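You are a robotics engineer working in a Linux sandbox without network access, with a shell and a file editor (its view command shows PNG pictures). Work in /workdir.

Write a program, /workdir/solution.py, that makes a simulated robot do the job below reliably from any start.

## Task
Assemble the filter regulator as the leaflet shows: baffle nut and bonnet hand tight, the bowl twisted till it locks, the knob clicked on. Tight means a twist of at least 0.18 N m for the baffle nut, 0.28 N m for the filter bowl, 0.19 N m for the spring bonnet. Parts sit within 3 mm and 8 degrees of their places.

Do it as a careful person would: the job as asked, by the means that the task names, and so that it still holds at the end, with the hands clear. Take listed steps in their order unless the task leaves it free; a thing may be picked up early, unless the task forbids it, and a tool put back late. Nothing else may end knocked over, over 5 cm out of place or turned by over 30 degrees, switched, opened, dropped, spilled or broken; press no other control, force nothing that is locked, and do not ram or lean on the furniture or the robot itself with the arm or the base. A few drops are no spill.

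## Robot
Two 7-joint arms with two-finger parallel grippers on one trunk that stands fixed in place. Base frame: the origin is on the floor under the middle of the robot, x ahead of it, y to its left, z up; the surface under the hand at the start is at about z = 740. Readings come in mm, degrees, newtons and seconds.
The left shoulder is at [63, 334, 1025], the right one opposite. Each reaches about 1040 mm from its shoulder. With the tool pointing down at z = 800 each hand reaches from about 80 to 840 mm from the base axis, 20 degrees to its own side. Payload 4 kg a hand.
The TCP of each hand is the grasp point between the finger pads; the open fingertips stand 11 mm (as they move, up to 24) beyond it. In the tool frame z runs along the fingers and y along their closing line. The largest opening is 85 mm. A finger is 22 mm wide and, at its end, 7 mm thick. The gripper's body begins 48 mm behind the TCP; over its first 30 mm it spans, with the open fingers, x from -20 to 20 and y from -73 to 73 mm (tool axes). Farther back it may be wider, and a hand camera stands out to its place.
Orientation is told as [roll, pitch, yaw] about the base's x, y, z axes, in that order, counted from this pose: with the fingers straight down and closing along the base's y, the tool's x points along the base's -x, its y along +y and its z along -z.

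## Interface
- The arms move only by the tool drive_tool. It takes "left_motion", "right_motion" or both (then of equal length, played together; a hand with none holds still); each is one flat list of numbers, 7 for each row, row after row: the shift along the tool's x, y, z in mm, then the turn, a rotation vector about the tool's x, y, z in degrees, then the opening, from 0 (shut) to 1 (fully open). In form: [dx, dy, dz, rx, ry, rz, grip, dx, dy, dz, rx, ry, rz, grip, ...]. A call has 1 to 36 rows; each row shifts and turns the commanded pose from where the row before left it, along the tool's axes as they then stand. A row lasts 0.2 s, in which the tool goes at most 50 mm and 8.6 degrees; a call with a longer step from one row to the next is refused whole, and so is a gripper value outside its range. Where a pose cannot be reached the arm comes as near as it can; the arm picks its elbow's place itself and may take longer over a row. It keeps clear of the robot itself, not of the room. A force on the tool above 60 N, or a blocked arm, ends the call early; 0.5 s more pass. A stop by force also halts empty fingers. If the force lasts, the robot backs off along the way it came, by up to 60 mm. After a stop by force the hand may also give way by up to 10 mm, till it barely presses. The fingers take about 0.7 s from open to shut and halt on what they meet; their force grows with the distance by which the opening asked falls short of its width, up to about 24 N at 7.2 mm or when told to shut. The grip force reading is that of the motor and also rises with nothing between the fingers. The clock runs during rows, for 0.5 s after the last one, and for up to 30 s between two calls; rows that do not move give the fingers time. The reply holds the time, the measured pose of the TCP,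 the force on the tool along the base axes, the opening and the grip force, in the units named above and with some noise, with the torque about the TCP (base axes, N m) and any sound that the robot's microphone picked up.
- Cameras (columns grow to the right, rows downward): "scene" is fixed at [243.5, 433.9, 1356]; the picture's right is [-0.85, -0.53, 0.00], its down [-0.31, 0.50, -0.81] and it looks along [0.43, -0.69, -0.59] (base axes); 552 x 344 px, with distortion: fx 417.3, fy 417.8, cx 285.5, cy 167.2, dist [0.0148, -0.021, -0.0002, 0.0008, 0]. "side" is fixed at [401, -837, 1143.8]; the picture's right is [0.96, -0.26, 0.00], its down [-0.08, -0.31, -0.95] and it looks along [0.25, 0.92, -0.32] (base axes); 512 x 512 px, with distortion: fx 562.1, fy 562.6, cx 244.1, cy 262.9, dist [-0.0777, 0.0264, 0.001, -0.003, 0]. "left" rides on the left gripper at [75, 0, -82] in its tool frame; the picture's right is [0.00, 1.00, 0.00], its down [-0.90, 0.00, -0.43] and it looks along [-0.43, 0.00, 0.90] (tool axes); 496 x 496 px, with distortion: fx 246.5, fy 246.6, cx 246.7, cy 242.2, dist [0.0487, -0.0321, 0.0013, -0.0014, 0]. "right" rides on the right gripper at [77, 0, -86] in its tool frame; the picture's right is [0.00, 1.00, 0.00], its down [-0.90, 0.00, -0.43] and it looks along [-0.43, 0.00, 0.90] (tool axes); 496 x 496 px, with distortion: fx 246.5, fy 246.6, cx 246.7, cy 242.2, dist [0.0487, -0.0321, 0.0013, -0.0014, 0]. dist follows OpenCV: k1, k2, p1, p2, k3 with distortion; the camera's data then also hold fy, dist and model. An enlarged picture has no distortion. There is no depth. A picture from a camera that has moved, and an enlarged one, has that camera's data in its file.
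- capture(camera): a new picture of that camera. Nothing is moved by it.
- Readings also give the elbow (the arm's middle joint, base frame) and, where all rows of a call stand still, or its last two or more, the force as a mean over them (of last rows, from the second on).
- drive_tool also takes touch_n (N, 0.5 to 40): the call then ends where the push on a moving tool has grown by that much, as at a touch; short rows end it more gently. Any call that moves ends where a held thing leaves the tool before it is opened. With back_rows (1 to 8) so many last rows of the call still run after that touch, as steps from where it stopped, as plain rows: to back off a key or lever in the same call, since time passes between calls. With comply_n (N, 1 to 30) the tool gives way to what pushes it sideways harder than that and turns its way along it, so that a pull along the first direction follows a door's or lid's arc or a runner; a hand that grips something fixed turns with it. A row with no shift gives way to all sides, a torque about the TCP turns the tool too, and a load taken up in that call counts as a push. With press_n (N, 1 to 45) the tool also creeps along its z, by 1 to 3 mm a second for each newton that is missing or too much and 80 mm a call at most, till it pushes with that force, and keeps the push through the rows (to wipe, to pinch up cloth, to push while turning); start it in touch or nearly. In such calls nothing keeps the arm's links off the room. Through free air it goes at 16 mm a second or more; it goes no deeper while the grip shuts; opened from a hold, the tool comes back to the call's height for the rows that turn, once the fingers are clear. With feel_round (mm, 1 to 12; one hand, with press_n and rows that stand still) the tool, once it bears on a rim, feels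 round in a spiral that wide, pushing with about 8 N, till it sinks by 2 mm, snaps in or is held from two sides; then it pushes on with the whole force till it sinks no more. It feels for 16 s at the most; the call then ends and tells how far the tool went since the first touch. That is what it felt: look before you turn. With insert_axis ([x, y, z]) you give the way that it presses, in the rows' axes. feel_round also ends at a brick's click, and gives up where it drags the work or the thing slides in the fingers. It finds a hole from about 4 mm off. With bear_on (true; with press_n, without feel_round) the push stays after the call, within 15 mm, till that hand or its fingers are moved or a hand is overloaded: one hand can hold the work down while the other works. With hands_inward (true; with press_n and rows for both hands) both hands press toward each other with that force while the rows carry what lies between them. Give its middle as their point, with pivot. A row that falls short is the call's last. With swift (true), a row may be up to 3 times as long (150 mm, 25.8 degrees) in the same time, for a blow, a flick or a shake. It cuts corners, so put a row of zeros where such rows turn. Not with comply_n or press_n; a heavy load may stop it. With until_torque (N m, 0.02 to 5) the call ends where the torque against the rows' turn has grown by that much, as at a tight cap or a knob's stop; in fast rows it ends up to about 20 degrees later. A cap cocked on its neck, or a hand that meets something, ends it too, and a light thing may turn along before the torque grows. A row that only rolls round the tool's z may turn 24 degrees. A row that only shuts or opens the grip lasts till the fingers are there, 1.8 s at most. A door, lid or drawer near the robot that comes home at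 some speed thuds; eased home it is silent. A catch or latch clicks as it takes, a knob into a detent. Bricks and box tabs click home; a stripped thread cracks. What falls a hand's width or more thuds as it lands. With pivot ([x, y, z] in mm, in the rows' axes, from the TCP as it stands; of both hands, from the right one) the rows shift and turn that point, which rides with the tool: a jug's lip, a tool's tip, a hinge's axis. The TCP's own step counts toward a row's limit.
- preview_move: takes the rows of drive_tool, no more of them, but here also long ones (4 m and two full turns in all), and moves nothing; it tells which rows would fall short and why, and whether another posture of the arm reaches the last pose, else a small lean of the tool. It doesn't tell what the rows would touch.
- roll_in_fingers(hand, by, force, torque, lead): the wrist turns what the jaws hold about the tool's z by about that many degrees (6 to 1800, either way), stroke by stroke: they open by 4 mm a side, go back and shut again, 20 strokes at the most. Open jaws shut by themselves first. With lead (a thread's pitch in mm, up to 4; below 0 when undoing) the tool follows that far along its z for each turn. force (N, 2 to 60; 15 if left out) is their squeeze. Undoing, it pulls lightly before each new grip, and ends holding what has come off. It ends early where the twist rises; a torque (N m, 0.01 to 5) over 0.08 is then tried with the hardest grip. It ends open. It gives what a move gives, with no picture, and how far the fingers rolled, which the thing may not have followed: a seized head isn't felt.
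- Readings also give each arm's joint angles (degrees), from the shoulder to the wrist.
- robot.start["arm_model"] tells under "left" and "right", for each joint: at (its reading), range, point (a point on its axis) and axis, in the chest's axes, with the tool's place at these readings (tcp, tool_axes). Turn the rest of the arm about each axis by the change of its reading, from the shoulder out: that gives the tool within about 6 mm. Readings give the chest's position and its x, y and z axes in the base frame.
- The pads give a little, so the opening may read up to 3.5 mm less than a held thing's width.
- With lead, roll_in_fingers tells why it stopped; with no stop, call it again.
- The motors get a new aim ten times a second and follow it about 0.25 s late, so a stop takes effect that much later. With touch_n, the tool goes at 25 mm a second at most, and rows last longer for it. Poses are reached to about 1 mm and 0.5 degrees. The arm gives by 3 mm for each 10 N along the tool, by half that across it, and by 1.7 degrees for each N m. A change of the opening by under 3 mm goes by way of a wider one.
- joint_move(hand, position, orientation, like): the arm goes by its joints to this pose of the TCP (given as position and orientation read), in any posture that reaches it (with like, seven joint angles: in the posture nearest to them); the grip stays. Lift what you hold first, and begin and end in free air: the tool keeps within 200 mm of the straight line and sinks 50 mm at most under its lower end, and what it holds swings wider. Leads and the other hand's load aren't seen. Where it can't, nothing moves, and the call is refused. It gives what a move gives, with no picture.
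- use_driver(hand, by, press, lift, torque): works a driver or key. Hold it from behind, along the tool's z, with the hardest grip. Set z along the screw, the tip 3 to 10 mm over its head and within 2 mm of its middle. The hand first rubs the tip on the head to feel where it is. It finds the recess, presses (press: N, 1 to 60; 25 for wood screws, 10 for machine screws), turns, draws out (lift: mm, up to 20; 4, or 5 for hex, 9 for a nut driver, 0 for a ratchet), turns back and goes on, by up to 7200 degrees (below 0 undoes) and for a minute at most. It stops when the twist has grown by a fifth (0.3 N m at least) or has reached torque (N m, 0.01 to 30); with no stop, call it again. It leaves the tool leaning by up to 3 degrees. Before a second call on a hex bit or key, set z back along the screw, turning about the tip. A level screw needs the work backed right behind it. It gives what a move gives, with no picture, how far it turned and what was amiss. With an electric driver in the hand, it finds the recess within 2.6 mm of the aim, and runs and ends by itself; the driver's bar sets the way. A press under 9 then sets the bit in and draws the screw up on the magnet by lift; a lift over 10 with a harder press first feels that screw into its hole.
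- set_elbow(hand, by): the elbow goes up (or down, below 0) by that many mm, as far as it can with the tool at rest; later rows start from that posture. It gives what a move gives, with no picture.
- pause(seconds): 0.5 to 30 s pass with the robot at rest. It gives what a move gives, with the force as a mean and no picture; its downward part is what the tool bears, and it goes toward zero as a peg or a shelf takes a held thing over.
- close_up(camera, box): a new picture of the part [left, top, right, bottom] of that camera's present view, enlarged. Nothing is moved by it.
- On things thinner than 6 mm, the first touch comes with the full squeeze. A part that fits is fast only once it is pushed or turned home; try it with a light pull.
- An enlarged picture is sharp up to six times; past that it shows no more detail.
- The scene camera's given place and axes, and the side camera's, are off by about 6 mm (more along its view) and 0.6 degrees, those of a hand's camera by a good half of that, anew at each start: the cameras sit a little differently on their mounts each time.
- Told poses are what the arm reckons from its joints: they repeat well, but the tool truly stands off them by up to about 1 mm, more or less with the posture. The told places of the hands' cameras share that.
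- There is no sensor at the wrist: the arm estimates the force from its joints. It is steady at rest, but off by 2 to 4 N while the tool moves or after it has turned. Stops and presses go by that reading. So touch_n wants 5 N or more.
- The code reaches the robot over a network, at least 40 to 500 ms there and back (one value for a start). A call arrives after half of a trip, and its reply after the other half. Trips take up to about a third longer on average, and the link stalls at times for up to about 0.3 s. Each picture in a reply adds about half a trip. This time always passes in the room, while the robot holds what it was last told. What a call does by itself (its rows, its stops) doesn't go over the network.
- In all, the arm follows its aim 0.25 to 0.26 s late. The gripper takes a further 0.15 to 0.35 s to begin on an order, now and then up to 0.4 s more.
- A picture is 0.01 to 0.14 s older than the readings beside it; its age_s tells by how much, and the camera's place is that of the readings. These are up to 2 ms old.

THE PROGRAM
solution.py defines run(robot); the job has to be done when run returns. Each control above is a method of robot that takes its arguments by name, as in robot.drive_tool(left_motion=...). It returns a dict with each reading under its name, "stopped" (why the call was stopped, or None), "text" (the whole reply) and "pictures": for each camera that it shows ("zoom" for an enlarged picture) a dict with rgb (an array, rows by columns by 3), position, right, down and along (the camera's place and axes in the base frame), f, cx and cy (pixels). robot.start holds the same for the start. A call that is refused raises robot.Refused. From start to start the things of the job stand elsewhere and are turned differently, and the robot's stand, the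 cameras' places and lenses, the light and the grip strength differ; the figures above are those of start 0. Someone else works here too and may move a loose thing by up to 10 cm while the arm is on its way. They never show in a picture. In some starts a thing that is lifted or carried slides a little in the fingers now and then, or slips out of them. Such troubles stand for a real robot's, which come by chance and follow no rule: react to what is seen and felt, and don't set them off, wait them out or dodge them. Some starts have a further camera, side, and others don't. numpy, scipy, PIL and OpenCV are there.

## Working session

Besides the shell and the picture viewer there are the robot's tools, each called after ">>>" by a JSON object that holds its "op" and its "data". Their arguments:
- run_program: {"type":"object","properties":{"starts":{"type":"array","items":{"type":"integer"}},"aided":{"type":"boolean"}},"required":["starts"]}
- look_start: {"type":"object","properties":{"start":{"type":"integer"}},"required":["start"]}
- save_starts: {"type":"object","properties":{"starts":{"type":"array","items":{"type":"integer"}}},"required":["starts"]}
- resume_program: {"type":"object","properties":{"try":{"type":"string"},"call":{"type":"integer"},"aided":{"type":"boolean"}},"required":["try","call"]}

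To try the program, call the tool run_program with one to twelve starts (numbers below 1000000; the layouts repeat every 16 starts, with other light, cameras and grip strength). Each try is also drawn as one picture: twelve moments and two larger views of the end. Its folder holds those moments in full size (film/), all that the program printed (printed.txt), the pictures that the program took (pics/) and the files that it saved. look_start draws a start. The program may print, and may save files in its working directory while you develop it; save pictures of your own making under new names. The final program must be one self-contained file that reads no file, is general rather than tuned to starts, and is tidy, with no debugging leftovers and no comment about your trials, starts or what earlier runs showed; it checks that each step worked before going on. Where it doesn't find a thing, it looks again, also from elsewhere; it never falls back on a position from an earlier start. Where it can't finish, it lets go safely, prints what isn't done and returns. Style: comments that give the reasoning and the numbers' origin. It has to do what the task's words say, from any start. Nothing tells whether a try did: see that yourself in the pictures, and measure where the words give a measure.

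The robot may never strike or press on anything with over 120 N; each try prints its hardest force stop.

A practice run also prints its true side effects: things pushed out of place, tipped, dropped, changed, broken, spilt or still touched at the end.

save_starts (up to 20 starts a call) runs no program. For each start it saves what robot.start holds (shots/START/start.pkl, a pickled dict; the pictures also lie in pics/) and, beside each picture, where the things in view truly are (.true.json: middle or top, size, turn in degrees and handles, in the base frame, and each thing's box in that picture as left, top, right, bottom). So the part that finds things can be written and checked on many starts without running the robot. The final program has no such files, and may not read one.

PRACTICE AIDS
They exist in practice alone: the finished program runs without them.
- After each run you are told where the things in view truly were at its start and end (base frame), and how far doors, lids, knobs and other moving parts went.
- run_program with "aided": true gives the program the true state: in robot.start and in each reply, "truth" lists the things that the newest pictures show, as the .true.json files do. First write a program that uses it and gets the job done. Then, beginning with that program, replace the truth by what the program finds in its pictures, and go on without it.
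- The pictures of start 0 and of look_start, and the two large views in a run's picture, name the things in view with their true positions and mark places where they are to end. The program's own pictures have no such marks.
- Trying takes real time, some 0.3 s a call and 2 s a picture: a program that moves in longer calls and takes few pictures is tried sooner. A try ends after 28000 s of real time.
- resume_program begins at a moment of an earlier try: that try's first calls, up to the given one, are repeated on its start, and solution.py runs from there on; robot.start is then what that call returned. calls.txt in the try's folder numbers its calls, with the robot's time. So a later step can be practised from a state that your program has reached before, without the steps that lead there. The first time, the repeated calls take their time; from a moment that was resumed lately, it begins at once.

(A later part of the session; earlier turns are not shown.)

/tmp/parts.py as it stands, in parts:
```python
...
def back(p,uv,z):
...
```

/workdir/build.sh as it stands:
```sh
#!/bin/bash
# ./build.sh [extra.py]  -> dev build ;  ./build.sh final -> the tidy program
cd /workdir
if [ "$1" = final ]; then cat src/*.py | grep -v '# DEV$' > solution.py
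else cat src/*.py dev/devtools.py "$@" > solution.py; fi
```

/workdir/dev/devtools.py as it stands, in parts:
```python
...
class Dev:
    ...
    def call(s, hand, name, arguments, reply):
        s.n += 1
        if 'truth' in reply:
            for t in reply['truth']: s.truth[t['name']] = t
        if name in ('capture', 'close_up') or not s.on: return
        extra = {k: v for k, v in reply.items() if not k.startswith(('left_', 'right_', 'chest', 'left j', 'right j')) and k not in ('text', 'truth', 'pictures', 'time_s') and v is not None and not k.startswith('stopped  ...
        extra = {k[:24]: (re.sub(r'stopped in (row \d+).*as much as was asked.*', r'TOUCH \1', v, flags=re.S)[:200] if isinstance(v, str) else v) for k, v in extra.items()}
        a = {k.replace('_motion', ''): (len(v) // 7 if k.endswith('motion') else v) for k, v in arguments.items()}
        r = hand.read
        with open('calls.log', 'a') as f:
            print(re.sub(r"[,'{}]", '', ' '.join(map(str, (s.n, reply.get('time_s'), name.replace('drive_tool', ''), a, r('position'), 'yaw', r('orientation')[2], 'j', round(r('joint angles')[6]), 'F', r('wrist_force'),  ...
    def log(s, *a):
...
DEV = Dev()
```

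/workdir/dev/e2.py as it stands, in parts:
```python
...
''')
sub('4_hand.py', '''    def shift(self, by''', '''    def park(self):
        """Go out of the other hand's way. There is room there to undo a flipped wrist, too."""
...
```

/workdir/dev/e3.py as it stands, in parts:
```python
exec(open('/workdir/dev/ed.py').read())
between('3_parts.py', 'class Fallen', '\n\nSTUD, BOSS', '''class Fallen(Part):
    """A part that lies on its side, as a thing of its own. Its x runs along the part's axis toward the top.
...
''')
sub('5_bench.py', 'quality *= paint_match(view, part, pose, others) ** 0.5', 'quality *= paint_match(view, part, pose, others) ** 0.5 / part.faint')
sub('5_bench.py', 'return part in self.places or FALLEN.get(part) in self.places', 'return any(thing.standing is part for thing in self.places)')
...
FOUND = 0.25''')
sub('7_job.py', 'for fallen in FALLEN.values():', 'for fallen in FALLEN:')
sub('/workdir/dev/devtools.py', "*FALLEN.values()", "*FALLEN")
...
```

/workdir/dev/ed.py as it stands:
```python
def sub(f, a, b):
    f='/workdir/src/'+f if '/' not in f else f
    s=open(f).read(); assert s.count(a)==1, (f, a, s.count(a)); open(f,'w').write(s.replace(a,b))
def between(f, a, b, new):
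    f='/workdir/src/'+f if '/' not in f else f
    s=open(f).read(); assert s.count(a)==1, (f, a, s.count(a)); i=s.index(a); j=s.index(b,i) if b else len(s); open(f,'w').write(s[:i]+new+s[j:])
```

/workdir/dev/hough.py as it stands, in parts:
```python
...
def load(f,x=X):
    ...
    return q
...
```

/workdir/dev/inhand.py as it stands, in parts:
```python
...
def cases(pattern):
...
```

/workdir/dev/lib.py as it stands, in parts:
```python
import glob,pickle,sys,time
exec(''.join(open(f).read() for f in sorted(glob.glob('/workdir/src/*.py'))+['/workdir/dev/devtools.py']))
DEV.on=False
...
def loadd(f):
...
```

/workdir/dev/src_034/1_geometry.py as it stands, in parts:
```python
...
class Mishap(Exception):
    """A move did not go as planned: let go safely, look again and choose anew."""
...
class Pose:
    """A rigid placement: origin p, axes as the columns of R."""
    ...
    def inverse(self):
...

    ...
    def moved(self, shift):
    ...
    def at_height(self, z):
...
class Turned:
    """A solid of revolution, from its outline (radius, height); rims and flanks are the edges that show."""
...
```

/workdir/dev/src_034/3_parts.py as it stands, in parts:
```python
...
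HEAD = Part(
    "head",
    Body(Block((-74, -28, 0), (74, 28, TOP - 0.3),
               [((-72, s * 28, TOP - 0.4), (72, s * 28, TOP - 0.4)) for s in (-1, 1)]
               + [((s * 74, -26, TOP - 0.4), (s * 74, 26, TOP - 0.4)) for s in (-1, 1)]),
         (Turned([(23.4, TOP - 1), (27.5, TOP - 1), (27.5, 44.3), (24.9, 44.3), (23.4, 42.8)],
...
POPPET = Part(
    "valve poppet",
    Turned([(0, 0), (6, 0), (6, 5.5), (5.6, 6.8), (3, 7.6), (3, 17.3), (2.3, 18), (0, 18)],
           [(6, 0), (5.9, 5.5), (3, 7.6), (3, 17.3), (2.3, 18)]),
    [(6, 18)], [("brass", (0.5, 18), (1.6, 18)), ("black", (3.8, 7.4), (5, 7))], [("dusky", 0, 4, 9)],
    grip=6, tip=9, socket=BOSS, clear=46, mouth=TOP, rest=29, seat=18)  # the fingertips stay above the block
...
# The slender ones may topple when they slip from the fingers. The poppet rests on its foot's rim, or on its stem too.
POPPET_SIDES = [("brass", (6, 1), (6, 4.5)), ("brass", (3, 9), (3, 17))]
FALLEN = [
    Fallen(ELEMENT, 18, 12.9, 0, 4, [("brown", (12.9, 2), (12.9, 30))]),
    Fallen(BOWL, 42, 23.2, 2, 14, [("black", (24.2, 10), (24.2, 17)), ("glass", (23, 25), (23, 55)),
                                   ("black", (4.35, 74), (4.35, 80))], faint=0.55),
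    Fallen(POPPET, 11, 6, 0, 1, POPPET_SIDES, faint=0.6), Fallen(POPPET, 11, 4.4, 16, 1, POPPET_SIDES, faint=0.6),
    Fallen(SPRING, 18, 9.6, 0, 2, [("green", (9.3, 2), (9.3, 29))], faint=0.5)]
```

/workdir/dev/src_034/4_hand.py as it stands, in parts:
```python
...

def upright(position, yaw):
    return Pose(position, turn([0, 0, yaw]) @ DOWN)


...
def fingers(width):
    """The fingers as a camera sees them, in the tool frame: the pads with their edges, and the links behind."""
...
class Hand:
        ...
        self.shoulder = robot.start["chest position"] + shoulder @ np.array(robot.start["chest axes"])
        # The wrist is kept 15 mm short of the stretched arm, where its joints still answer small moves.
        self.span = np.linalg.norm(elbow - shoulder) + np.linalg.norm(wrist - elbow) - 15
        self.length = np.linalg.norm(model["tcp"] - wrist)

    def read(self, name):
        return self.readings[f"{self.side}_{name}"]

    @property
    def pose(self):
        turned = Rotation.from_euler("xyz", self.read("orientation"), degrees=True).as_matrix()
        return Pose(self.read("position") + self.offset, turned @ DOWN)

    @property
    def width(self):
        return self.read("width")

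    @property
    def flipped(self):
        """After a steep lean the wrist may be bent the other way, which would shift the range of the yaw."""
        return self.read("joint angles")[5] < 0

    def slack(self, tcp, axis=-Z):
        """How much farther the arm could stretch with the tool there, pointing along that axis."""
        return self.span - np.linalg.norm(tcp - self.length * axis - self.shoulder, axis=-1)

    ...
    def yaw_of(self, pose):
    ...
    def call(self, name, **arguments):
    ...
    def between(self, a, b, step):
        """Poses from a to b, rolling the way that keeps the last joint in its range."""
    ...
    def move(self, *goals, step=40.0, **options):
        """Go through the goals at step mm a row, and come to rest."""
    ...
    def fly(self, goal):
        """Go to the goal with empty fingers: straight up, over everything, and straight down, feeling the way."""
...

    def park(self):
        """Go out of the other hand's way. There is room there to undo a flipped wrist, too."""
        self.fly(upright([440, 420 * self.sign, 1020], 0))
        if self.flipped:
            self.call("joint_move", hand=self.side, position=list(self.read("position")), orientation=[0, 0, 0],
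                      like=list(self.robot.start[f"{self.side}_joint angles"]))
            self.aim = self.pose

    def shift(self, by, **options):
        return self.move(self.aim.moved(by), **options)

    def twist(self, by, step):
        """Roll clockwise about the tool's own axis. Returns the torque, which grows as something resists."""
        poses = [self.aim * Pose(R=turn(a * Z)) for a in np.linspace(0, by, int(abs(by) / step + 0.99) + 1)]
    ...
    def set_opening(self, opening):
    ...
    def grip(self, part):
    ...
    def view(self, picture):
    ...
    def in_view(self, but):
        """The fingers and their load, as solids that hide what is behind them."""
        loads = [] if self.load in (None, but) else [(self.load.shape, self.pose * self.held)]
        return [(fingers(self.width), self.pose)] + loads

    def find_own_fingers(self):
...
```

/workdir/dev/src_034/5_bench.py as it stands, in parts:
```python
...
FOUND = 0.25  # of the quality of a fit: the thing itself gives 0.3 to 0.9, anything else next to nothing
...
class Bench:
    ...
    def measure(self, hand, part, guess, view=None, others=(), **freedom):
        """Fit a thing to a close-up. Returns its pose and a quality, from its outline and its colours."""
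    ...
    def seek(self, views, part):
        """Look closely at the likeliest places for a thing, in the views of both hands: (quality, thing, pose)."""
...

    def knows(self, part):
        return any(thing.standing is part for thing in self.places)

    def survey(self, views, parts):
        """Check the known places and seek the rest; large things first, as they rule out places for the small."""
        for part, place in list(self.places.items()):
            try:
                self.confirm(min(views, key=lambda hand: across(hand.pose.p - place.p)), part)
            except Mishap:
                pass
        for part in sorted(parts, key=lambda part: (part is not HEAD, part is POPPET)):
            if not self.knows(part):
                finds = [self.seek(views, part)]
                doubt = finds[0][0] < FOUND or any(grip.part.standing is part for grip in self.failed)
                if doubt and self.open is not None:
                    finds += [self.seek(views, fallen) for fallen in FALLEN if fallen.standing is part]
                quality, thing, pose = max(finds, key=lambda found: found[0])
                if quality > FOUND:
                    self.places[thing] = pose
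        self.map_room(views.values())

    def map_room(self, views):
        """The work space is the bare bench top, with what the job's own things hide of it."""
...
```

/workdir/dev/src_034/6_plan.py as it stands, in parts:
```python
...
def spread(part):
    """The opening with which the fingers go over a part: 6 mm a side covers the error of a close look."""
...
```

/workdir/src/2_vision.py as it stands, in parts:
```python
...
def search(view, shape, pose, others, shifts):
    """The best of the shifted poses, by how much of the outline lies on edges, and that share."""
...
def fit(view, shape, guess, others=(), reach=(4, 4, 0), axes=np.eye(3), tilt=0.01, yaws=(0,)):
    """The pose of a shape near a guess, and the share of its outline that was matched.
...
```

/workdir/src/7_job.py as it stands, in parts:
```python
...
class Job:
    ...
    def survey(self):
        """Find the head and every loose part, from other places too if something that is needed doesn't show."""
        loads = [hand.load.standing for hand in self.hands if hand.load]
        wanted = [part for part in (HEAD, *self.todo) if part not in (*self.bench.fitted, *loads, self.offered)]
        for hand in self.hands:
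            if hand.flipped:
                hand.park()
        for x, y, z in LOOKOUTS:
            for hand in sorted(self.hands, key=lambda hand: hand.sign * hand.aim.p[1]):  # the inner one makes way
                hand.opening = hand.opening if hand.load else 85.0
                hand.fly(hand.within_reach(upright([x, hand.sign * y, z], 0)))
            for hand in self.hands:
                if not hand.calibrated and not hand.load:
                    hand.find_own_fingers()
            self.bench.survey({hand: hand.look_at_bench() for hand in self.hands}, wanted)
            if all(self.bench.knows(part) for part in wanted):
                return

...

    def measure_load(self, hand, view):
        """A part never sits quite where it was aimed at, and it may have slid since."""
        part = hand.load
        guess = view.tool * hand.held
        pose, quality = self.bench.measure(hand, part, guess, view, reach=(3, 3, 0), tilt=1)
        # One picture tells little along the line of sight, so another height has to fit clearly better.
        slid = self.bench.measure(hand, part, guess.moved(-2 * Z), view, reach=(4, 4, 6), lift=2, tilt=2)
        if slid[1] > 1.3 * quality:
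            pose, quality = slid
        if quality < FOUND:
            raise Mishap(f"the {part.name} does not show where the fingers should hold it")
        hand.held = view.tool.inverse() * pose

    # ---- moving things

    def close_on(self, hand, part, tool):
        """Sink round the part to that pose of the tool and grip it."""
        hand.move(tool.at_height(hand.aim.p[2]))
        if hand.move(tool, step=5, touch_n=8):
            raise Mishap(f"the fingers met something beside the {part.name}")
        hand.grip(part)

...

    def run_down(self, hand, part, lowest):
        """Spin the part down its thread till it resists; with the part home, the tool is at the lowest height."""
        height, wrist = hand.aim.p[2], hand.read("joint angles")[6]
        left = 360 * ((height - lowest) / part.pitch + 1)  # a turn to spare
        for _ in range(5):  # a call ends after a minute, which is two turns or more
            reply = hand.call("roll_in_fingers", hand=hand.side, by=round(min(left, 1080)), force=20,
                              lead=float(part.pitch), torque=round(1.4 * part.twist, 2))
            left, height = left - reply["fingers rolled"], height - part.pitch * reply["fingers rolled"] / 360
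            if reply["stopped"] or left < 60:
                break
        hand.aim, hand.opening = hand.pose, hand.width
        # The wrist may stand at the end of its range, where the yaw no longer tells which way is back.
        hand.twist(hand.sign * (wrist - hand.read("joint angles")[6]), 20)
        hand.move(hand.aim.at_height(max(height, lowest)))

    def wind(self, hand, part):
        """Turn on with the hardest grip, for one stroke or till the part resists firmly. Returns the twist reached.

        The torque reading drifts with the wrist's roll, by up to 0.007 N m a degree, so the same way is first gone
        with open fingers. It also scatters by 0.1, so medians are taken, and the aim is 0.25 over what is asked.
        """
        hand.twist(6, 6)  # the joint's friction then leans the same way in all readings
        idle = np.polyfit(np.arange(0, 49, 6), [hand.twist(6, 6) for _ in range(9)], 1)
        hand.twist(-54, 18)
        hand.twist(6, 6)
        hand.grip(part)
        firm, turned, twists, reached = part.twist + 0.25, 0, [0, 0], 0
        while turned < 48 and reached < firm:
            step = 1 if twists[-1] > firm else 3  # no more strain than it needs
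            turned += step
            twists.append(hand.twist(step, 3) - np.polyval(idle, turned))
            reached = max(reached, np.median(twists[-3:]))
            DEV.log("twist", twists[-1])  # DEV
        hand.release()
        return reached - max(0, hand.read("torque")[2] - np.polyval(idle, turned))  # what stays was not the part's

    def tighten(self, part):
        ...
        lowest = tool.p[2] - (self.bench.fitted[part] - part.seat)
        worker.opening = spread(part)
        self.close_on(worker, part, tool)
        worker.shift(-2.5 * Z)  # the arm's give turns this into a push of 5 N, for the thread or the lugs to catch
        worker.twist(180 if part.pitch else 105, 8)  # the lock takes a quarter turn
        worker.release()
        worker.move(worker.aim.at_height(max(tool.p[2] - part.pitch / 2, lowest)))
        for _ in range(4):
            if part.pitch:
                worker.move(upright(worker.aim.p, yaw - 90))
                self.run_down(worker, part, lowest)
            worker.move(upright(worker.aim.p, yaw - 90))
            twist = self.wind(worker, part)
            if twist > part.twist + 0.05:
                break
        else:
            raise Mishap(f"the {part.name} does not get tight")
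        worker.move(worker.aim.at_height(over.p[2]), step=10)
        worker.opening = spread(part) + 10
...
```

View /workdir/pics/m1.png

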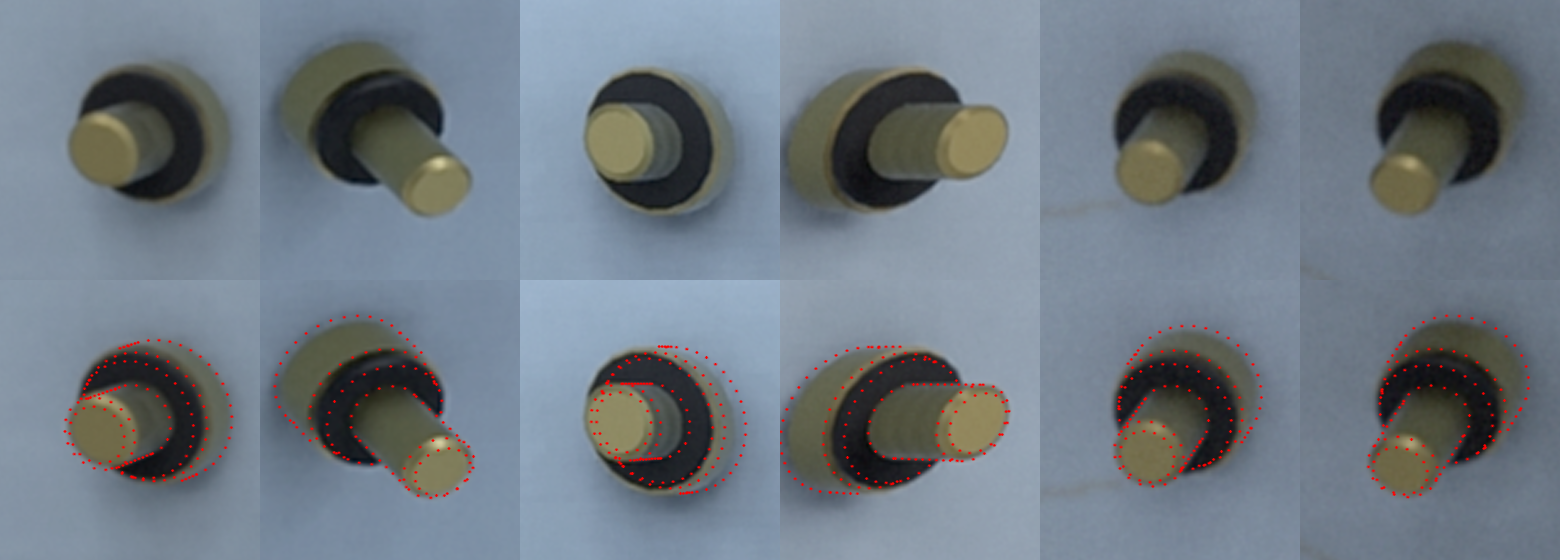

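```bash
cd /workdir; cat > dev/i8.py <<'E'
exec(open('/workdir/dev/inhand.py').read())
DEV.fit=lambda *a:None
C=[c for c in cases('031*') if c['part'] is POPPET and (c['view'].tool.inverse()*c['guess']).p[1]**2<1e-6]
S=[(c['view'],c['guess'],[(fingers(c['hand'].width-1.2),c['view'].tool)],0) for c in C]
for d in sorted(glob.glob('/workdir/runs/031*')):
    L=[l for l in open(d+'/calls.log') if '# fit' in l and l.split()[3]=='valve' and 'tilt' not in l]
    B=[l for l in L if abs(float(re.search(r'\[.*?, .*?, (.*?)\]',l)[1]))<1 and float(re.search(r' q ([\d.]+)',l)[1])>.27]
    for kind,l in ((1,B[0]),(2,B[-1]),(3,L[-1])):
        k=int(l.split()[2]); v=loadd(f'{d}/f{k:03d}.pkl'); o=[]
        if kind==3: o=[(HEAD.shape,Pose(*pickle.load(open(f'{d}/f{k-1:03d}.pkl','rb'))['pose']))]
        S.append((v,Pose(*v.extra['pose']),o,kind))
kinds=np.array([s[3] for s in S])
def shape(x):
    z0,r1,z1,r2,z2,zc,rt=x
    return Turned([(0,0),(6-z0,0),(6,z0),(6,z1-.4),(r1,z1),(r2,z2),(3,z2),(3,zc),(rt,18),(0,18)],[(6,z0),(r1,z1),(r2,z2),(3,z2),(3,zc),(rt,18)])
def ev(sh):
    q=np.array([fit(v,sh,p,o,reach=(1.2,1.2,0) if k else (1.2,.3,0),axes=v.tool.R if not k else np.eye(3))[1] for v,p,o,k in S])
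    return np.array([q[kinds==k].mean() for k in range(4)]),np.array([q[kinds==k].min() for k in range(4)])
print('old',ev(POPPET.shape),flush=True)
x=np.array([.8,5.6,5.9,5.2,7.8,17.3,2.35]); best=ev(shape(x)); print(x,best,flush=True)
for step in (.3,.2,.15):
    for i in range(7):
        for s in (1,-1):
            while True:
                y=x.copy(); y[i]+=s*step
                if y[0]<0: break
                e=ev(shape(y))
                if e[0].sum()>best[0].sum()+.004: x,best=y,e; print(x,best,flush=True)
                else: break
E
timeout 560 python3 dev/i8.py
```

```text
old (array([0.51, 0.43, 0.66, 0.73]), array([0.4 , 0.32, 0.55, 0.59]))
[ 0.8   5.6   5.9   5.2   7.8  17.3   2.35] (array([0.74, 0.58, 0.69, 0.79]), array([0.64, 0.43, 0.65, 0.72]))
[ 1.1   5.6   5.9   5.2   7.8  17.3   2.35] (array([0.85, 0.58, 0.69, 0.79]), array([0.75, 0.43, 0.65, 0.72]))
[ 1.1   5.6   5.9   5.2   8.   17.3   2.35] (array([0.84, 0.61, 0.71, 0.79]), array([0.75, 0.45, 0.67, 0.72]))
[ 1.25  5.6   5.9   5.2   8.   17.3   2.35] (array([0.86, 0.61, 0.71, 0.79]), array([0.75, 0.45, 0.67, 0.72]))
```

```bash
cd /workdir; python3 - <<'E'
exec(open('dev/ed.py').read())
between('3_parts.py','    Turned([(0, 0), (6, 0), (6, 5.5), (5.6, 6.8)','    grip=6,','''    Turned([(0, 0), (4.8, 0), (6, 1.2), (6, 5.5), (5.6, 5.9), (5.2, 8), (3, 8), (3, 17.3), (2.35, 18), (0, 18)],
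           [(6, 1.2), (5.6, 5.9), (5.2, 8), (3, 8), (3, 17.3), (2.35, 18)]),
    [(6, 18)], [("brass", (0.5, 18), (1.6, 18)), ("black", (3.7, 8), (4.7, 8))], [("dusky", 0, 4, 9)],
''')
sub('3_parts.py','("brass", (6, 1), (6, 4.5))','("brass", (6, 1.5), (6, 4.5))')
sub('4_hand.py','''        """The fingers and their load, as solids that hide what is behind them."""
        loads = [] if self.load in (None, but) else [(self.load.shape, self.pose * self.held)]
        return [(fingers(self.width), self.pose)] + loads
''','''        """The fingers and their load, as solids that hide what is behind them; the pads bulge round a load."""
        loads = [] if self.load in (None, but) else [(self.load.shape, self.pose * self.held)]
        return [(fingers(self.width - 1.2 * bool(self.load)), self.pose)] + loads
''')
between('7_job.py','    def measure_load','    # ---- moving things','''    def measure_load(self, hand, view):
        """A part never sits quite where it was aimed at, and it may have slid along the fingers since.

        One picture tells little along the line of sight, so the two are tried apart. The pads keep it centred.
        """
        part, guess = hand.load, view.tool * hand.held
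        aside, slid = (self.bench.measure(hand, part, guess.moved(-drop * Z), view, reach=reach, axes=view.tool.R, tilt=1)
                       for drop, reach in ((0, (3, 0.3, 0)), (2, (0, 0.3, 8))))
        pose, quality = slid if slid[1] > 1.1 * aside[1] else aside
        if quality < 0.8 * FOUND:  # the fingers hide much of it
            raise Mishap(f"the {part.name} does not show where the fingers should hold it")
        hand.held = view.tool.inverse() * pose

''')
E
sed -n '/set on baffle nut/,/set on filter bowl/p' runs/034_start113/calls.log | grep -v "# fit\|# twist" | sed -n '22,62p' | cut -c1-330; grep -h roll_in runs/03[14]*/calls.log | sed 's/.*by: \([0-9]*\).*lead: \([0-9.]*\) torque: [0-9.]* \(\[[^]]*\]\).* w \([0-9.]*\)\(.*\)/\1 \2 \3 w \4 \5/' | cut -c1-200 | awk '{$3="";$4=""; print}' | head -100
```

```text
   # inspect [0.01, 0.23, 82.91]
   # STATE 138
139 242.7  left: 7 [630.7 169.8 1031.5] yaw -0.2 j 150 F [0.7 -0.2 -1.0] T -0.23 w 85.1 
140 245.7  right: 11 [629.9 -170.1 1029.4] yaw 0.0 j 146 F [-0.3 0.3 -0.2] T -0.22 w 85.1 
   # site [610.28, 71.55, 740.31] -110.78 []
150 255.7  left: 11 [439.4 419.3 1020.2] yaw 0.1 j 172 F [2.1 0.0 -0.4] T -0.14 w 85.1 
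151 260.5  right: 18 [571.2 -32.1 899.6] yaw -110.9 j 59 F [-0.6 1.7 0.0] T -0.24 w 80.3 
152 265.2  right: 19 touch_n: 14 [571.9 -29.8 812.1] yaw -110.8 j 62 F [0.6 0.0 -1.2] T 0.22 w 80.3 
154 268.0  right: 2 [574.1 -24.2 804.5] yaw -110.7 j 62 F [0.8 -0.4 0.0] T 0.17 w 80.3 
155 271.3  right: 12 touch_n: 10 [588.1 12.8 765.8] yaw -110.7 j 62 F [-0.5 -0.5 -0.6] T -0.21 w 80.3 
156 273.6  right: 2 [588.3 12.4 766.1] yaw -110.5 j 62 F [0.8 2.3 -0.4] T -0.33 w 56.1 g 34 
157 277.3  left: 12 [624.5 108.1 900.9] yaw 0.2 j 137 F [0.6 -0.3 -1.8] T -0.2 w 55.2 
158 279.9  left: 9 touch_n: 14 [624.5 108.2 863.2] yaw 0.2 j 136 F [0.3 1.9 2.3] T 0.2 w 55.2 
   # inspect [0.01, 0.26, 83.03]
160 287.6  left: 28 [624.5 108.5 863.2] yaw -160.0 j -42 F [1.6 -0.4 -2.0] T -0.16 w 55.2 
161 289.2  left: 2 [624.6 108.5 863.2] yaw -160.1 j -41 F [2.2 -0.8 -1.5] T -0.26 w 45.1 
162 291.1  left: 5 touch_n: 8 [624.6 108.5 843.7] yaw -160.1 j -41 F [1.0 0.1 0.9] T -0.06 w 45.1 
163 292.7  left: 2 [624.9 108.9 844.1] yaw -160.1 j -41 F [0.8 1.4 1.2] T 0.11 w 33.7 g 34 
164 294.0  left: 2 [625.0 108.9 844.1] yaw -160.1 j -41 F [-2.0 3.2 6.5] T 0.23 w 33.7 g 33 
165 299.6  left: 24 [624.9 108.2 844.9] yaw 20.3 j 116 F [-3.9 3.1 5.9] T 0.45 w 33.2 g 34 
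166 302.1  left: 2 [624.9 108.2 844.8] yaw 20.3 j 116 F [-0.1 1.3 2.1] T 0.35 w 41.1 
167 303.3  left: 2 [624.8 108.4 843.8] yaw 20.3 j 116 F [0.2 2.3 2.4] T 0.19 w 41.1 
168 306.9  left: 14 [624.7 107.9 843.9] yaw 110.2 j 37 F [0.3 -0.2 -0.6] T 0.0 w 41.1 
169 371.9 roll_in_fingers hand: left by: 1080 force: 20 lead: 1.0 torque: 0.25 [625.2 109.1 846.5] yaw -29.8 j 166 F [-2.4 1.6 3.8] T 0.3 w 51.7 fingers rolled: 860.0 strokes: 6
170 434.0 roll_in_fingers hand: left by: 1080 force: 20 lead: 1.0 torque: 0.25 [626.1 112.3 852.2] yaw 160.0 j -1 F [0.5 0.8 -0.5] T 0.07 w 0.0 g 26 stopped: the grip shut on nothing fingers rolled: 530.0 strokes: 4
171 435.5  left: 3 [625.8 111.8 852.9] yaw 122.0 j 22 F [1.3 1.2 3.0] T -0.16 w 0.0 g 24 
172 436.8  left: 2 [625.6 111.7 852.8] yaw 122.1 j 22 F [-5.2 3.3 21.0] T 0.02 w 0.0 g 24 
   # MISHAP the left hand fell short of its aim
173 438.6  left: 5 [624.9 112.6 887.3] yaw 122.1 j 23 F [-0.4 0.0 -1.7] T -0.07 w 0.0 g 26 
174 439.9  left: 2 [626.0 112.4 900.8] yaw 122.1 j 23 F [0.6 -1.0 0.2] T 0.14 w 0.0 g 26 
175 441.9  right: 2 [588.2 12.2 766.3] yaw -110.4 j 61 F [0.2 -0.5 -1.8] T -0.25 w 76.8 
176 444.0  right: 6 [572.3 -31.2 811.8] yaw -110.4 j 61 F [1.1 1.2 -0.3] T -0.15 w 76.8 
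177 446.3  right: 7 [572.2 -31.0 899.3] yaw -110.5 j 57 F [-0.6 1.4 -0.4] T -0.35 w 76.8 
   # STATE 177
178 451.3  right: 19 [629.8 -169.7 1029.3] yaw 0.0 j 144 F [-1.0 0.1 -0.5] T -0.1 w 85.1 
179 457.2  left: 20 [630.3 170.4 1030.4] yaw 0.1 j 145 F [-1.0 1.2 1.5] T 0.22 w 85.1 
   # site [610.14, 70.78, 740.36] -110.79 []
190 467.6  left: 11 [439.0 420.1 1020.4] yaw 0.1 j 163 F [-1.3 1.6 2.5] T 0.4 w 85.1 
191 472.2  right: 18 [571.0 -32.7 900.1] yaw -110.7 j 58 F [-1.2 0.7 -0.5] T -0.39 w 80.3 
192 476.9  right: 19 touch_n: 14 [571.4 -30.8 811.7] yaw -110.6 j 61 F [0.2 -0.1 1.0] T 0.11 w 80.3 
194 479.6  right: 2 [573.6 -24.0 805.2] yaw -110.9 j 61 F [1.0 -1.1 0.1] T 0.27 w 80.3 
1080 1.0   841.1] w 51.6 fingers rolled: 850.0 strokes: 6
1080 1.0   838.9] w 51.6 fingers rolled: 710.0 strokes: 5
708 1.0   838.7] w 51.3 stopped: the twist at the wrist rose to the torque asked for fingers rolled: 409.0 strokes: 5
875 2.0   822.8] w 44.1 stopped: the twist at the wrist rose to the torque asked for fingers rolled: 706.0 strokes: 6
1080 1.0   841.5] w 51.2 fingers rolled: 850.0 strokes: 6
1080 1.0   841.0] w 50.7 fingers rolled: 720.0 strokes: 5
698 1.0   840.3] w 51.2 stopped: the twist at the wrist rose to the torque asked for fingers rolled: 425.0 strokes: 5
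1080 2.0   824.6] w 44.0 stopped: the twist at the wrist rose to the torque asked for fingers rolled: 706.0 strokes: 6
1080 1.0   842.1] w 51.1 fingers rolled: 850.0 strokes: 6
1080 1.0   840.6] w 51.1 fingers rolled: 720.0 strokes: 5
698 1.0   839.4] w 50.8 stopped: the twist at the wrist rose to the torque asked for fingers rolled: 399.0 strokes: 5
964 2.0   823.6] w 43.6 stopped: the twist at the wrist rose to the torque asked for fingers rolled: 690.0 strokes: 6
1080 1.0   841.9] w 51.2 fingers rolled: 970.0 strokes: 6
1080 1.0   839.0] w 51.2 fingers rolled: 720.0 strokes: 5
578 1.0   838.7] w 51.2 stopped: the twist at the wrist rose to the torque asked for fingers rolled: 270.0 strokes: 4
987 2.0   823.9] w 44.0 stopped: the twist at the wrist rose to the torque asked for fingers rolled: 713.0 strokes: 7
1080 1.0   842.4] w 51.5 fingers rolled: 860.0 strokes: 6
1080 1.0   840.7] w 51.5 fingers rolled: 720.0 strokes: 5
688 1.0   840.9] w 51.2 stopped: the twist at the wrist rose to the torque asked for fingers rolled: 398.0 strokes: 5
1080 2.0   824.5] w 44.0 stopped: the twist at the wrist rose to the torque asked for fingers rolled: 696.0 strokes: 6
1080 1.0   841.3] w 51.1 fingers rolled: 950.0 strokes: 6
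1080 1.0   839.8] w 51.1 fingers rolled: 730.0 strokes: 5
588 1.0   839.7] w 51.1 stopped: the twist at the wrist rose to the torque asked for fingers rolled: 296.0 strokes: 4
1080 2.0   824.4] w 43.7 stopped: the twist at the wrist rose to the torque asked for fingers rolled: 693.0 strokes: 7
1080 1.0   843.9] w 50.8 fingers rolled: 880.0 strokes: 6
1080 1.0   843.0] w 50.0 fingers rolled: 720.0 strokes: 5
668 1.0   842.7] w 49.1 stopped: the twist at the wrist rose to the torque asked for fingers rolled: 373.0 strokes: 5
1073 2.0   825.6] w 44.0 stopped: the twist at the wrist rose to the torque asked for fingers rolled: 710.0 strokes: 6
1080 1.0   842.0] w 51.3 fingers rolled: 850.0 strokes: 6
1080 1.0   840.1] w 51.3 fingers rolled: 710.0 strokes: 5
708 1.0   840.9] w 51.3 stopped: the twist at the wrist rose to the torque asked for fingers rolled: 425.0 strokes: 5
1028 2.0   823.1] w 43.9 stopped: the twist at the wrist rose to the torque asked for fingers rolled: 706.0 strokes: 6
1080 1.0   841.7] w 51.2 fingers rolled: 870.0 strokes: 6
1080 1.0   840.3] w 51.2 fingers rolled: 720.0 strokes: 5
678 1.0   840.2] w 51.2 stopped: the twist at the wrist rose to the torque asked for fingers rolled: 373.0 strokes: 5
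1055 2.0   824.5] w 43.6 stopped: the twist at the wrist rose to the torque asked for fingers rolled: 710.0 strokes: 6
1080 1.0   842.6] w 50.7 fingers rolled: 850.0 strokes: 6
1080 1.0   840.9] w 50.3 fingers rolled: 720.0 strokes: 5
698 1.0   840.5] w 50.3 stopped: the twist at the wrist rose to the torque asked for fingers rolled: 399.0 strokes: 5
973 2.0   824.6] w 44.5 stopped: the twist at the wrist rose to the torque asked for fingers rolled: 696.0 strokes: 6
1080 1.0   839.7] w 48.8 fingers rolled: 970.0 strokes: 6
1080 1.0   836.8] w 48.8 fingers rolled: 720.0 strokes: 5
578 1.0   836.6] w 48.8 stopped: the twist at the wrist rose to the torque asked for fingers rolled: 296.0 strokes: 4
1075 2.0   825.3] w 43.9 stopped: the twist at the wrist rose to the torque asked for fingers rolled: 703.0 strokes: 7
1080 1.0   841.8] w 51.5 fingers rolled: 970.0 strokes: 6
1080 1.0   841.5] w 51.5 fingers rolled: 720.0 strokes: 5
578 1.0   841.5] w 51.1 stopped: the twist at the wrist rose to the torque asked for fingers rolled: 302.0 strokes: 4
1056 2.0   824.5] w 43.9 stopped: the twist at the wrist rose to the torque asked for fingers rolled: 672.0 strokes: 6
1080 1.0   846.5] w 51.7 fingers rolled: 860.0 strokes: 6
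1080 1.0   852.2] w 0.0 g 26 stopped: the grip shut on nothing fingers rolled: 530.0 strokes: 4
911 1.0   841.8] w 51.3 stopped: the twist at the wrist rose to the torque asked for fingers rolled: 410.0 strokes: 5
1080 2.0   826.3] w 44.0 stopped: the twist at the wrist rose to the torque asked for fingers rolled: 706.0 strokes: 6
1080 1.0   841.6] w 49.0 fingers rolled: 870.0 strokes: 6
1080 1.0   840.5] w 49.0 fingers rolled: 720.0 strokes: 5
678 1.0   839.2] w 49.3 stopped: the twist at the wrist rose to the torque asked for fingers rolled: 373.0 strokes: 5
1080 1.0   840.0] w 51.1 fingers rolled: 850.0 strokes: 6
1080 1.0   838.5] w 51.1 fingers rolled: 720.0 strokes: 5
698 1.0   838.0] w 50.8 stopped: the twist at the wrist rose to the torque asked for fingers rolled: 399.0 strokes: 5
1080 1.0   842.4] w 51.7 fingers rolled: 850.0 strokes: 6
1080 1.0   841.3] w 51.3 fingers rolled: 720.0 strokes: 5
698 1.0   841.7] w 51.3 stopped: the twist at the wrist rose to the torque asked for fingers rolled: 424.0 strokes: 5
961 2.0   824.7] w 43.9 stopped: the twist at the wrist rose to the torque asked for fingers rolled: 712.0 strokes: 6
1080 1.0   841.8] w 51.2 fingers rolled: 850.0 strokes: 6
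1080 1.0   840.3] w 51.2 fingers rolled: 720.0 strokes: 5
698 1.0   839.5] w 51.2 stopped: the twist at the wrist rose to the torque asked for fingers rolled: 399.0 strokes: 5
1076 2.0   825.3] w 43.7 stopped: the twist at the wrist rose to the torque asked for fingers rolled: 690.0 strokes: 6
1080 1.0   840.9] w 51.3 fingers rolled: 950.0 strokes: 6
1080 1.0   840.5] w 51.3 fingers rolled: 730.0 strokes: 5
588 1.0   838.9] w 51.3 stopped: the twist at the wrist rose to the torque asked for fingers rolled: 296.0 strokes: 4
360 1.0   838.7] w 48.8 stopped: the twist at the wrist rose to the torque asked for fingers rolled: 1.0 strokes: 2
895 2.0   823.0] w 42.8 stopped: the twist at the wrist rose to the torque asked for fingers rolled: 693.0 strokes: 7
1080 1.0   842.1] w 51.5 fingers rolled: 850.0 strokes: 6
1080 1.0   841.4] w 51.5 fingers rolled: 720.0 strokes: 5
698 1.0   840.9] w 51.5 stopped: the twist at the wrist rose to the torque asked for fingers rolled: 399.0 strokes: 5
1080 2.0   824.7] w 44.1 stopped: the twist at the wrist rose to the torque asked for fingers rolled: 706.0 strokes: 6
1080 1.0   842.6] w 51.7 fingers rolled: 970.0 strokes: 6
1080 1.0   841.0] w 51.7 fingers rolled: 720.0 strokes: 5
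578 1.0   841.1] w 52.1 stopped: the twist at the wrist rose to the torque asked for fingers rolled: 296.0 strokes: 4
1080 1.0   840.5] w 50.0 fingers rolled: 850.0 strokes: 6
1080 1.0   837.7] w 50.0 fingers rolled: 720.0 strokes: 5
698 1.0   837.0] w 48.8 stopped: the twist at the wrist rose to the torque asked for fingers rolled: 399.0 strokes: 5
1080 1.0   843.0] w 51.7 fingers rolled: 850.0 strokes: 6
1080 1.0   841.3] w 51.7 fingers rolled: 720.0 strokes: 5
698 1.0   842.0] w 51.3 stopped: the twist at the wrist rose to the torque asked for fingers rolled: 399.0 strokes: 5
928 2.0   824.4] w 43.9 stopped: the twist at the wrist rose to the torque asked for fingers rolled: 706.0 strokes: 6
1080 1.0   842.0] w 51.3 fingers rolled: 870.0 strokes: 6
1080 1.0   840.6] w 51.3 fingers rolled: 720.0 strokes: 5
678 1.0   840.4] w 50.8 stopped: the twist at the wrist rose to the torque asked for fingers rolled: 399.0 strokes: 5
1080 2.0   825.9] w 44.0 stopped: the twist at the wrist rose to the torque asked for fingers rolled: 710.0 strokes: 6
```

```bash
cd /workdir; python3 - <<'E'
exec(open('dev/ed.py').read())
between('7_job.py','    def run_down','    def wind','''    def run_down(self, hand, part, lowest):
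        """Spin the part down its thread till it resists; with the part home, the tool is at the lowest height."""
        start, wrist = hand.aim, hand.read("joint angles")[6]
        left = 360 * (start.p[2] - lowest) / part.pitch
        for _ in range(8):  # the tool creeps off as it rolls, so it is set right again after every few strokes
            reply = hand.call("roll_in_fingers", hand=hand.side, by=540, force=20,
                              lead=float(part.pitch), torque=round(1.4 * part.twist, 2))
            left, hand.aim = left - reply["fingers rolled"], hand.pose
            hand.set_opening(max(hand.width, spread(part)))
            # The wrist may stand at the end of its range, where the yaw no longer tells which way is back.
            hand.twist(hand.sign * (wrist - hand.read("joint angles")[6]), 20)
            hand.move(start.at_height(lowest + part.pitch * max(left, 0) / 360))
            if reply["stopped"] or left < -360:
                break

''')
sub('7_job.py','''            if part.pitch:
                worker.move(upright(worker.aim.p, yaw - 90))
                self.run_down(worker, part, lowest)
            worker.move(upright(worker.aim.p, yaw - 90))
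''','''            worker.move(upright(worker.aim.p, yaw - 90))
            if part.pitch:
                self.run_down(worker, part, lowest)
''')
between('5_bench.py','''                doubt = finds''','''        self.map_room(views''','''                if self.open is not None and self.credit(finds[0]) < 1.6 * FOUND:
                    finds += [self.seek(views, fallen) for fallen in FALLEN if fallen.standing is part]
                quality, thing, pose = max(finds, key=lambda found: (found[0] > FOUND, self.credit(found)))
                if quality > FOUND:
                    self.places[thing] = pose
''')
sub('5_bench.py','''    def knows(self, part):''','''    def credit(self, found):
        """Whether a part stands or lies is told by the plain match; each failed grip counts against a reading."""
        quality, thing, _ = found
        return quality * thing.faint * 0.8 ** sum(grip.part is thing for grip in self.failed)

    def knows(self, part):''')
between('4_hand.py','''    @property
    def flipped''','    def slack','''    @property
    def contorted(self):
        """The range of the yaw holds for the usual posture alone, in which the last joint reads about 140 less the yaw.

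        The arm may start with its elbow swung inward, and after a steep lean its wrist may be bent the other way.
        """
        joints = self.read("joint angles")
        return joints[2] > 30 or joints[5] < 0 or abs(joints[6] - 140 + self.sign * self.yaw_of(self.pose)) > 70

''')
between('4_hand.py','''    def park(self)''','    def shift(','''    def park(self):
        """Go out of the other hand's way. There is room there to swing back into the usual posture, too."""
        try:
            self.fly(upright([440, 420 * self.sign, 1020], 0))
        except Mishap:
            if not self.contorted or self.pose.p[2] < 1000:  # a contorted arm may not reach that yaw
                raise
        if self.contorted:
            self.call("joint_move", hand=self.side, position=[440, 420 * self.sign, 1020], orientation=[0, 0, 0],
                      like=USUAL_POSTURE)
            self.aim = self.pose

''')
sub('4_hand.py','''

def upright(''','''USUAL_POSTURE = [-45, 30, -80, 85, 30, 90, 145]  # joint angles of either arm with its elbow out and its tool down


def upright(''')
sub('7_job.py','if hand.flipped:','if hand.contorted:')
sub('/workdir/dev/devtools.py',"'j', round(r('joint angles')[6]), ","'j', round(r('joint angles')[6]), 'j3', round(r('joint angles')[2]), ")
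E
sed -n 1,12p src/4_hand.py; awk 'length>120{print FILENAME": "FNR}' src/*.py; grep -h "Looking again" runs/0[23]*/printed.txt | sed 's/[0-9]\+/N/g' | sort | uniq -c | sort -rn | head -40
```

```text
# ---------------------------------------------------------------- a hand

DOWN = np.diag([-1.0, 1.0, -1.0])  # the tool's axes at an orientation of zero
BENCH = 740.0  # height of the bench top, as the task gives it; each arm measures its own offset from it
TRAVEL = 160.0  # of the TCP above the bench: shut fingertips then pass 18 mm over the fitted bowl
USUAL_POSTURE = [-45, 30, -80, 85, 30, 90, 145]  # joint angles of either arm with its elbow out and its tool down


def upright(position, yaw):
    return Pose(position, turn([0, 0, yaw]) @ DOWN)


src/7_job.py: 78
     47 Looking again: the valve poppet does not show in its place on the head.
     16 Looking again: the spring bonnet is not seated.
     15 Looking again: the right hand fell short of its aim.
     15 Looking again: the fallen filter bowl is not where it was.
     13 Looking again: the valve poppet is nowhere to be seen.
      9 Looking again: the diaphragm does not go on.
      5 Looking again: the diaphragm does not show where the fingers should hold it.
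      4 Looking again: the head is not where it was.
      2 Looking again: the valve poppet slipped out of the fingers.
      2 Looking again: the swirl ring is not where it was.
      2 Looking again: the range spring is not where it was.
      2 Looking again: the filter bowl is not where it was.
      2 Looking again: the diaphragm slipped out of the fingers.
      1 Looking again: the valve poppet is not where it was.
      1 Looking again: the valve poppet is not seated.
      1 Looking again: the left hand fell short of its aim.
      1 Looking again: the filter element is not where it was.
      1 Looking again: the filter bowl does not go on.
      1 Looking again: the diaphragm is not seated.
      1 Looking again: the diaphragm does not show in its place on the head.
      1 Looking again: joint_move was refused: it found no way there; nothing moved.
```

```bash
cd /workdir; python3 - <<'E'
exec(open('dev/ed.py').read())
sub('7_job.py','''        aside, slid = (self.bench.measure(hand, part, guess.moved(-drop * Z), view, reach=reach, axes=view.tool.R, tilt=1)
                       for drop, reach in ((0, (3, 0.3, 0)), (2, (0, 0.3, 8))))
''','''        aside = self.bench.measure(hand, part, guess, view, reach=(3, 0.3, 0), axes=view.tool.R, tilt=1)
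        slid = self.bench.measure(hand, part, guess.moved(-2 * Z), view, reach=(0, 0.3, 8), axes=view.tool.R, tilt=1)
''')
E
awk 'length>120{print FILENAME": "FNR}' src/*.py; ./build.sh; python3 -c "import solution"; rm -rf runs/00* runs/01*
```

```text
(no output)
```

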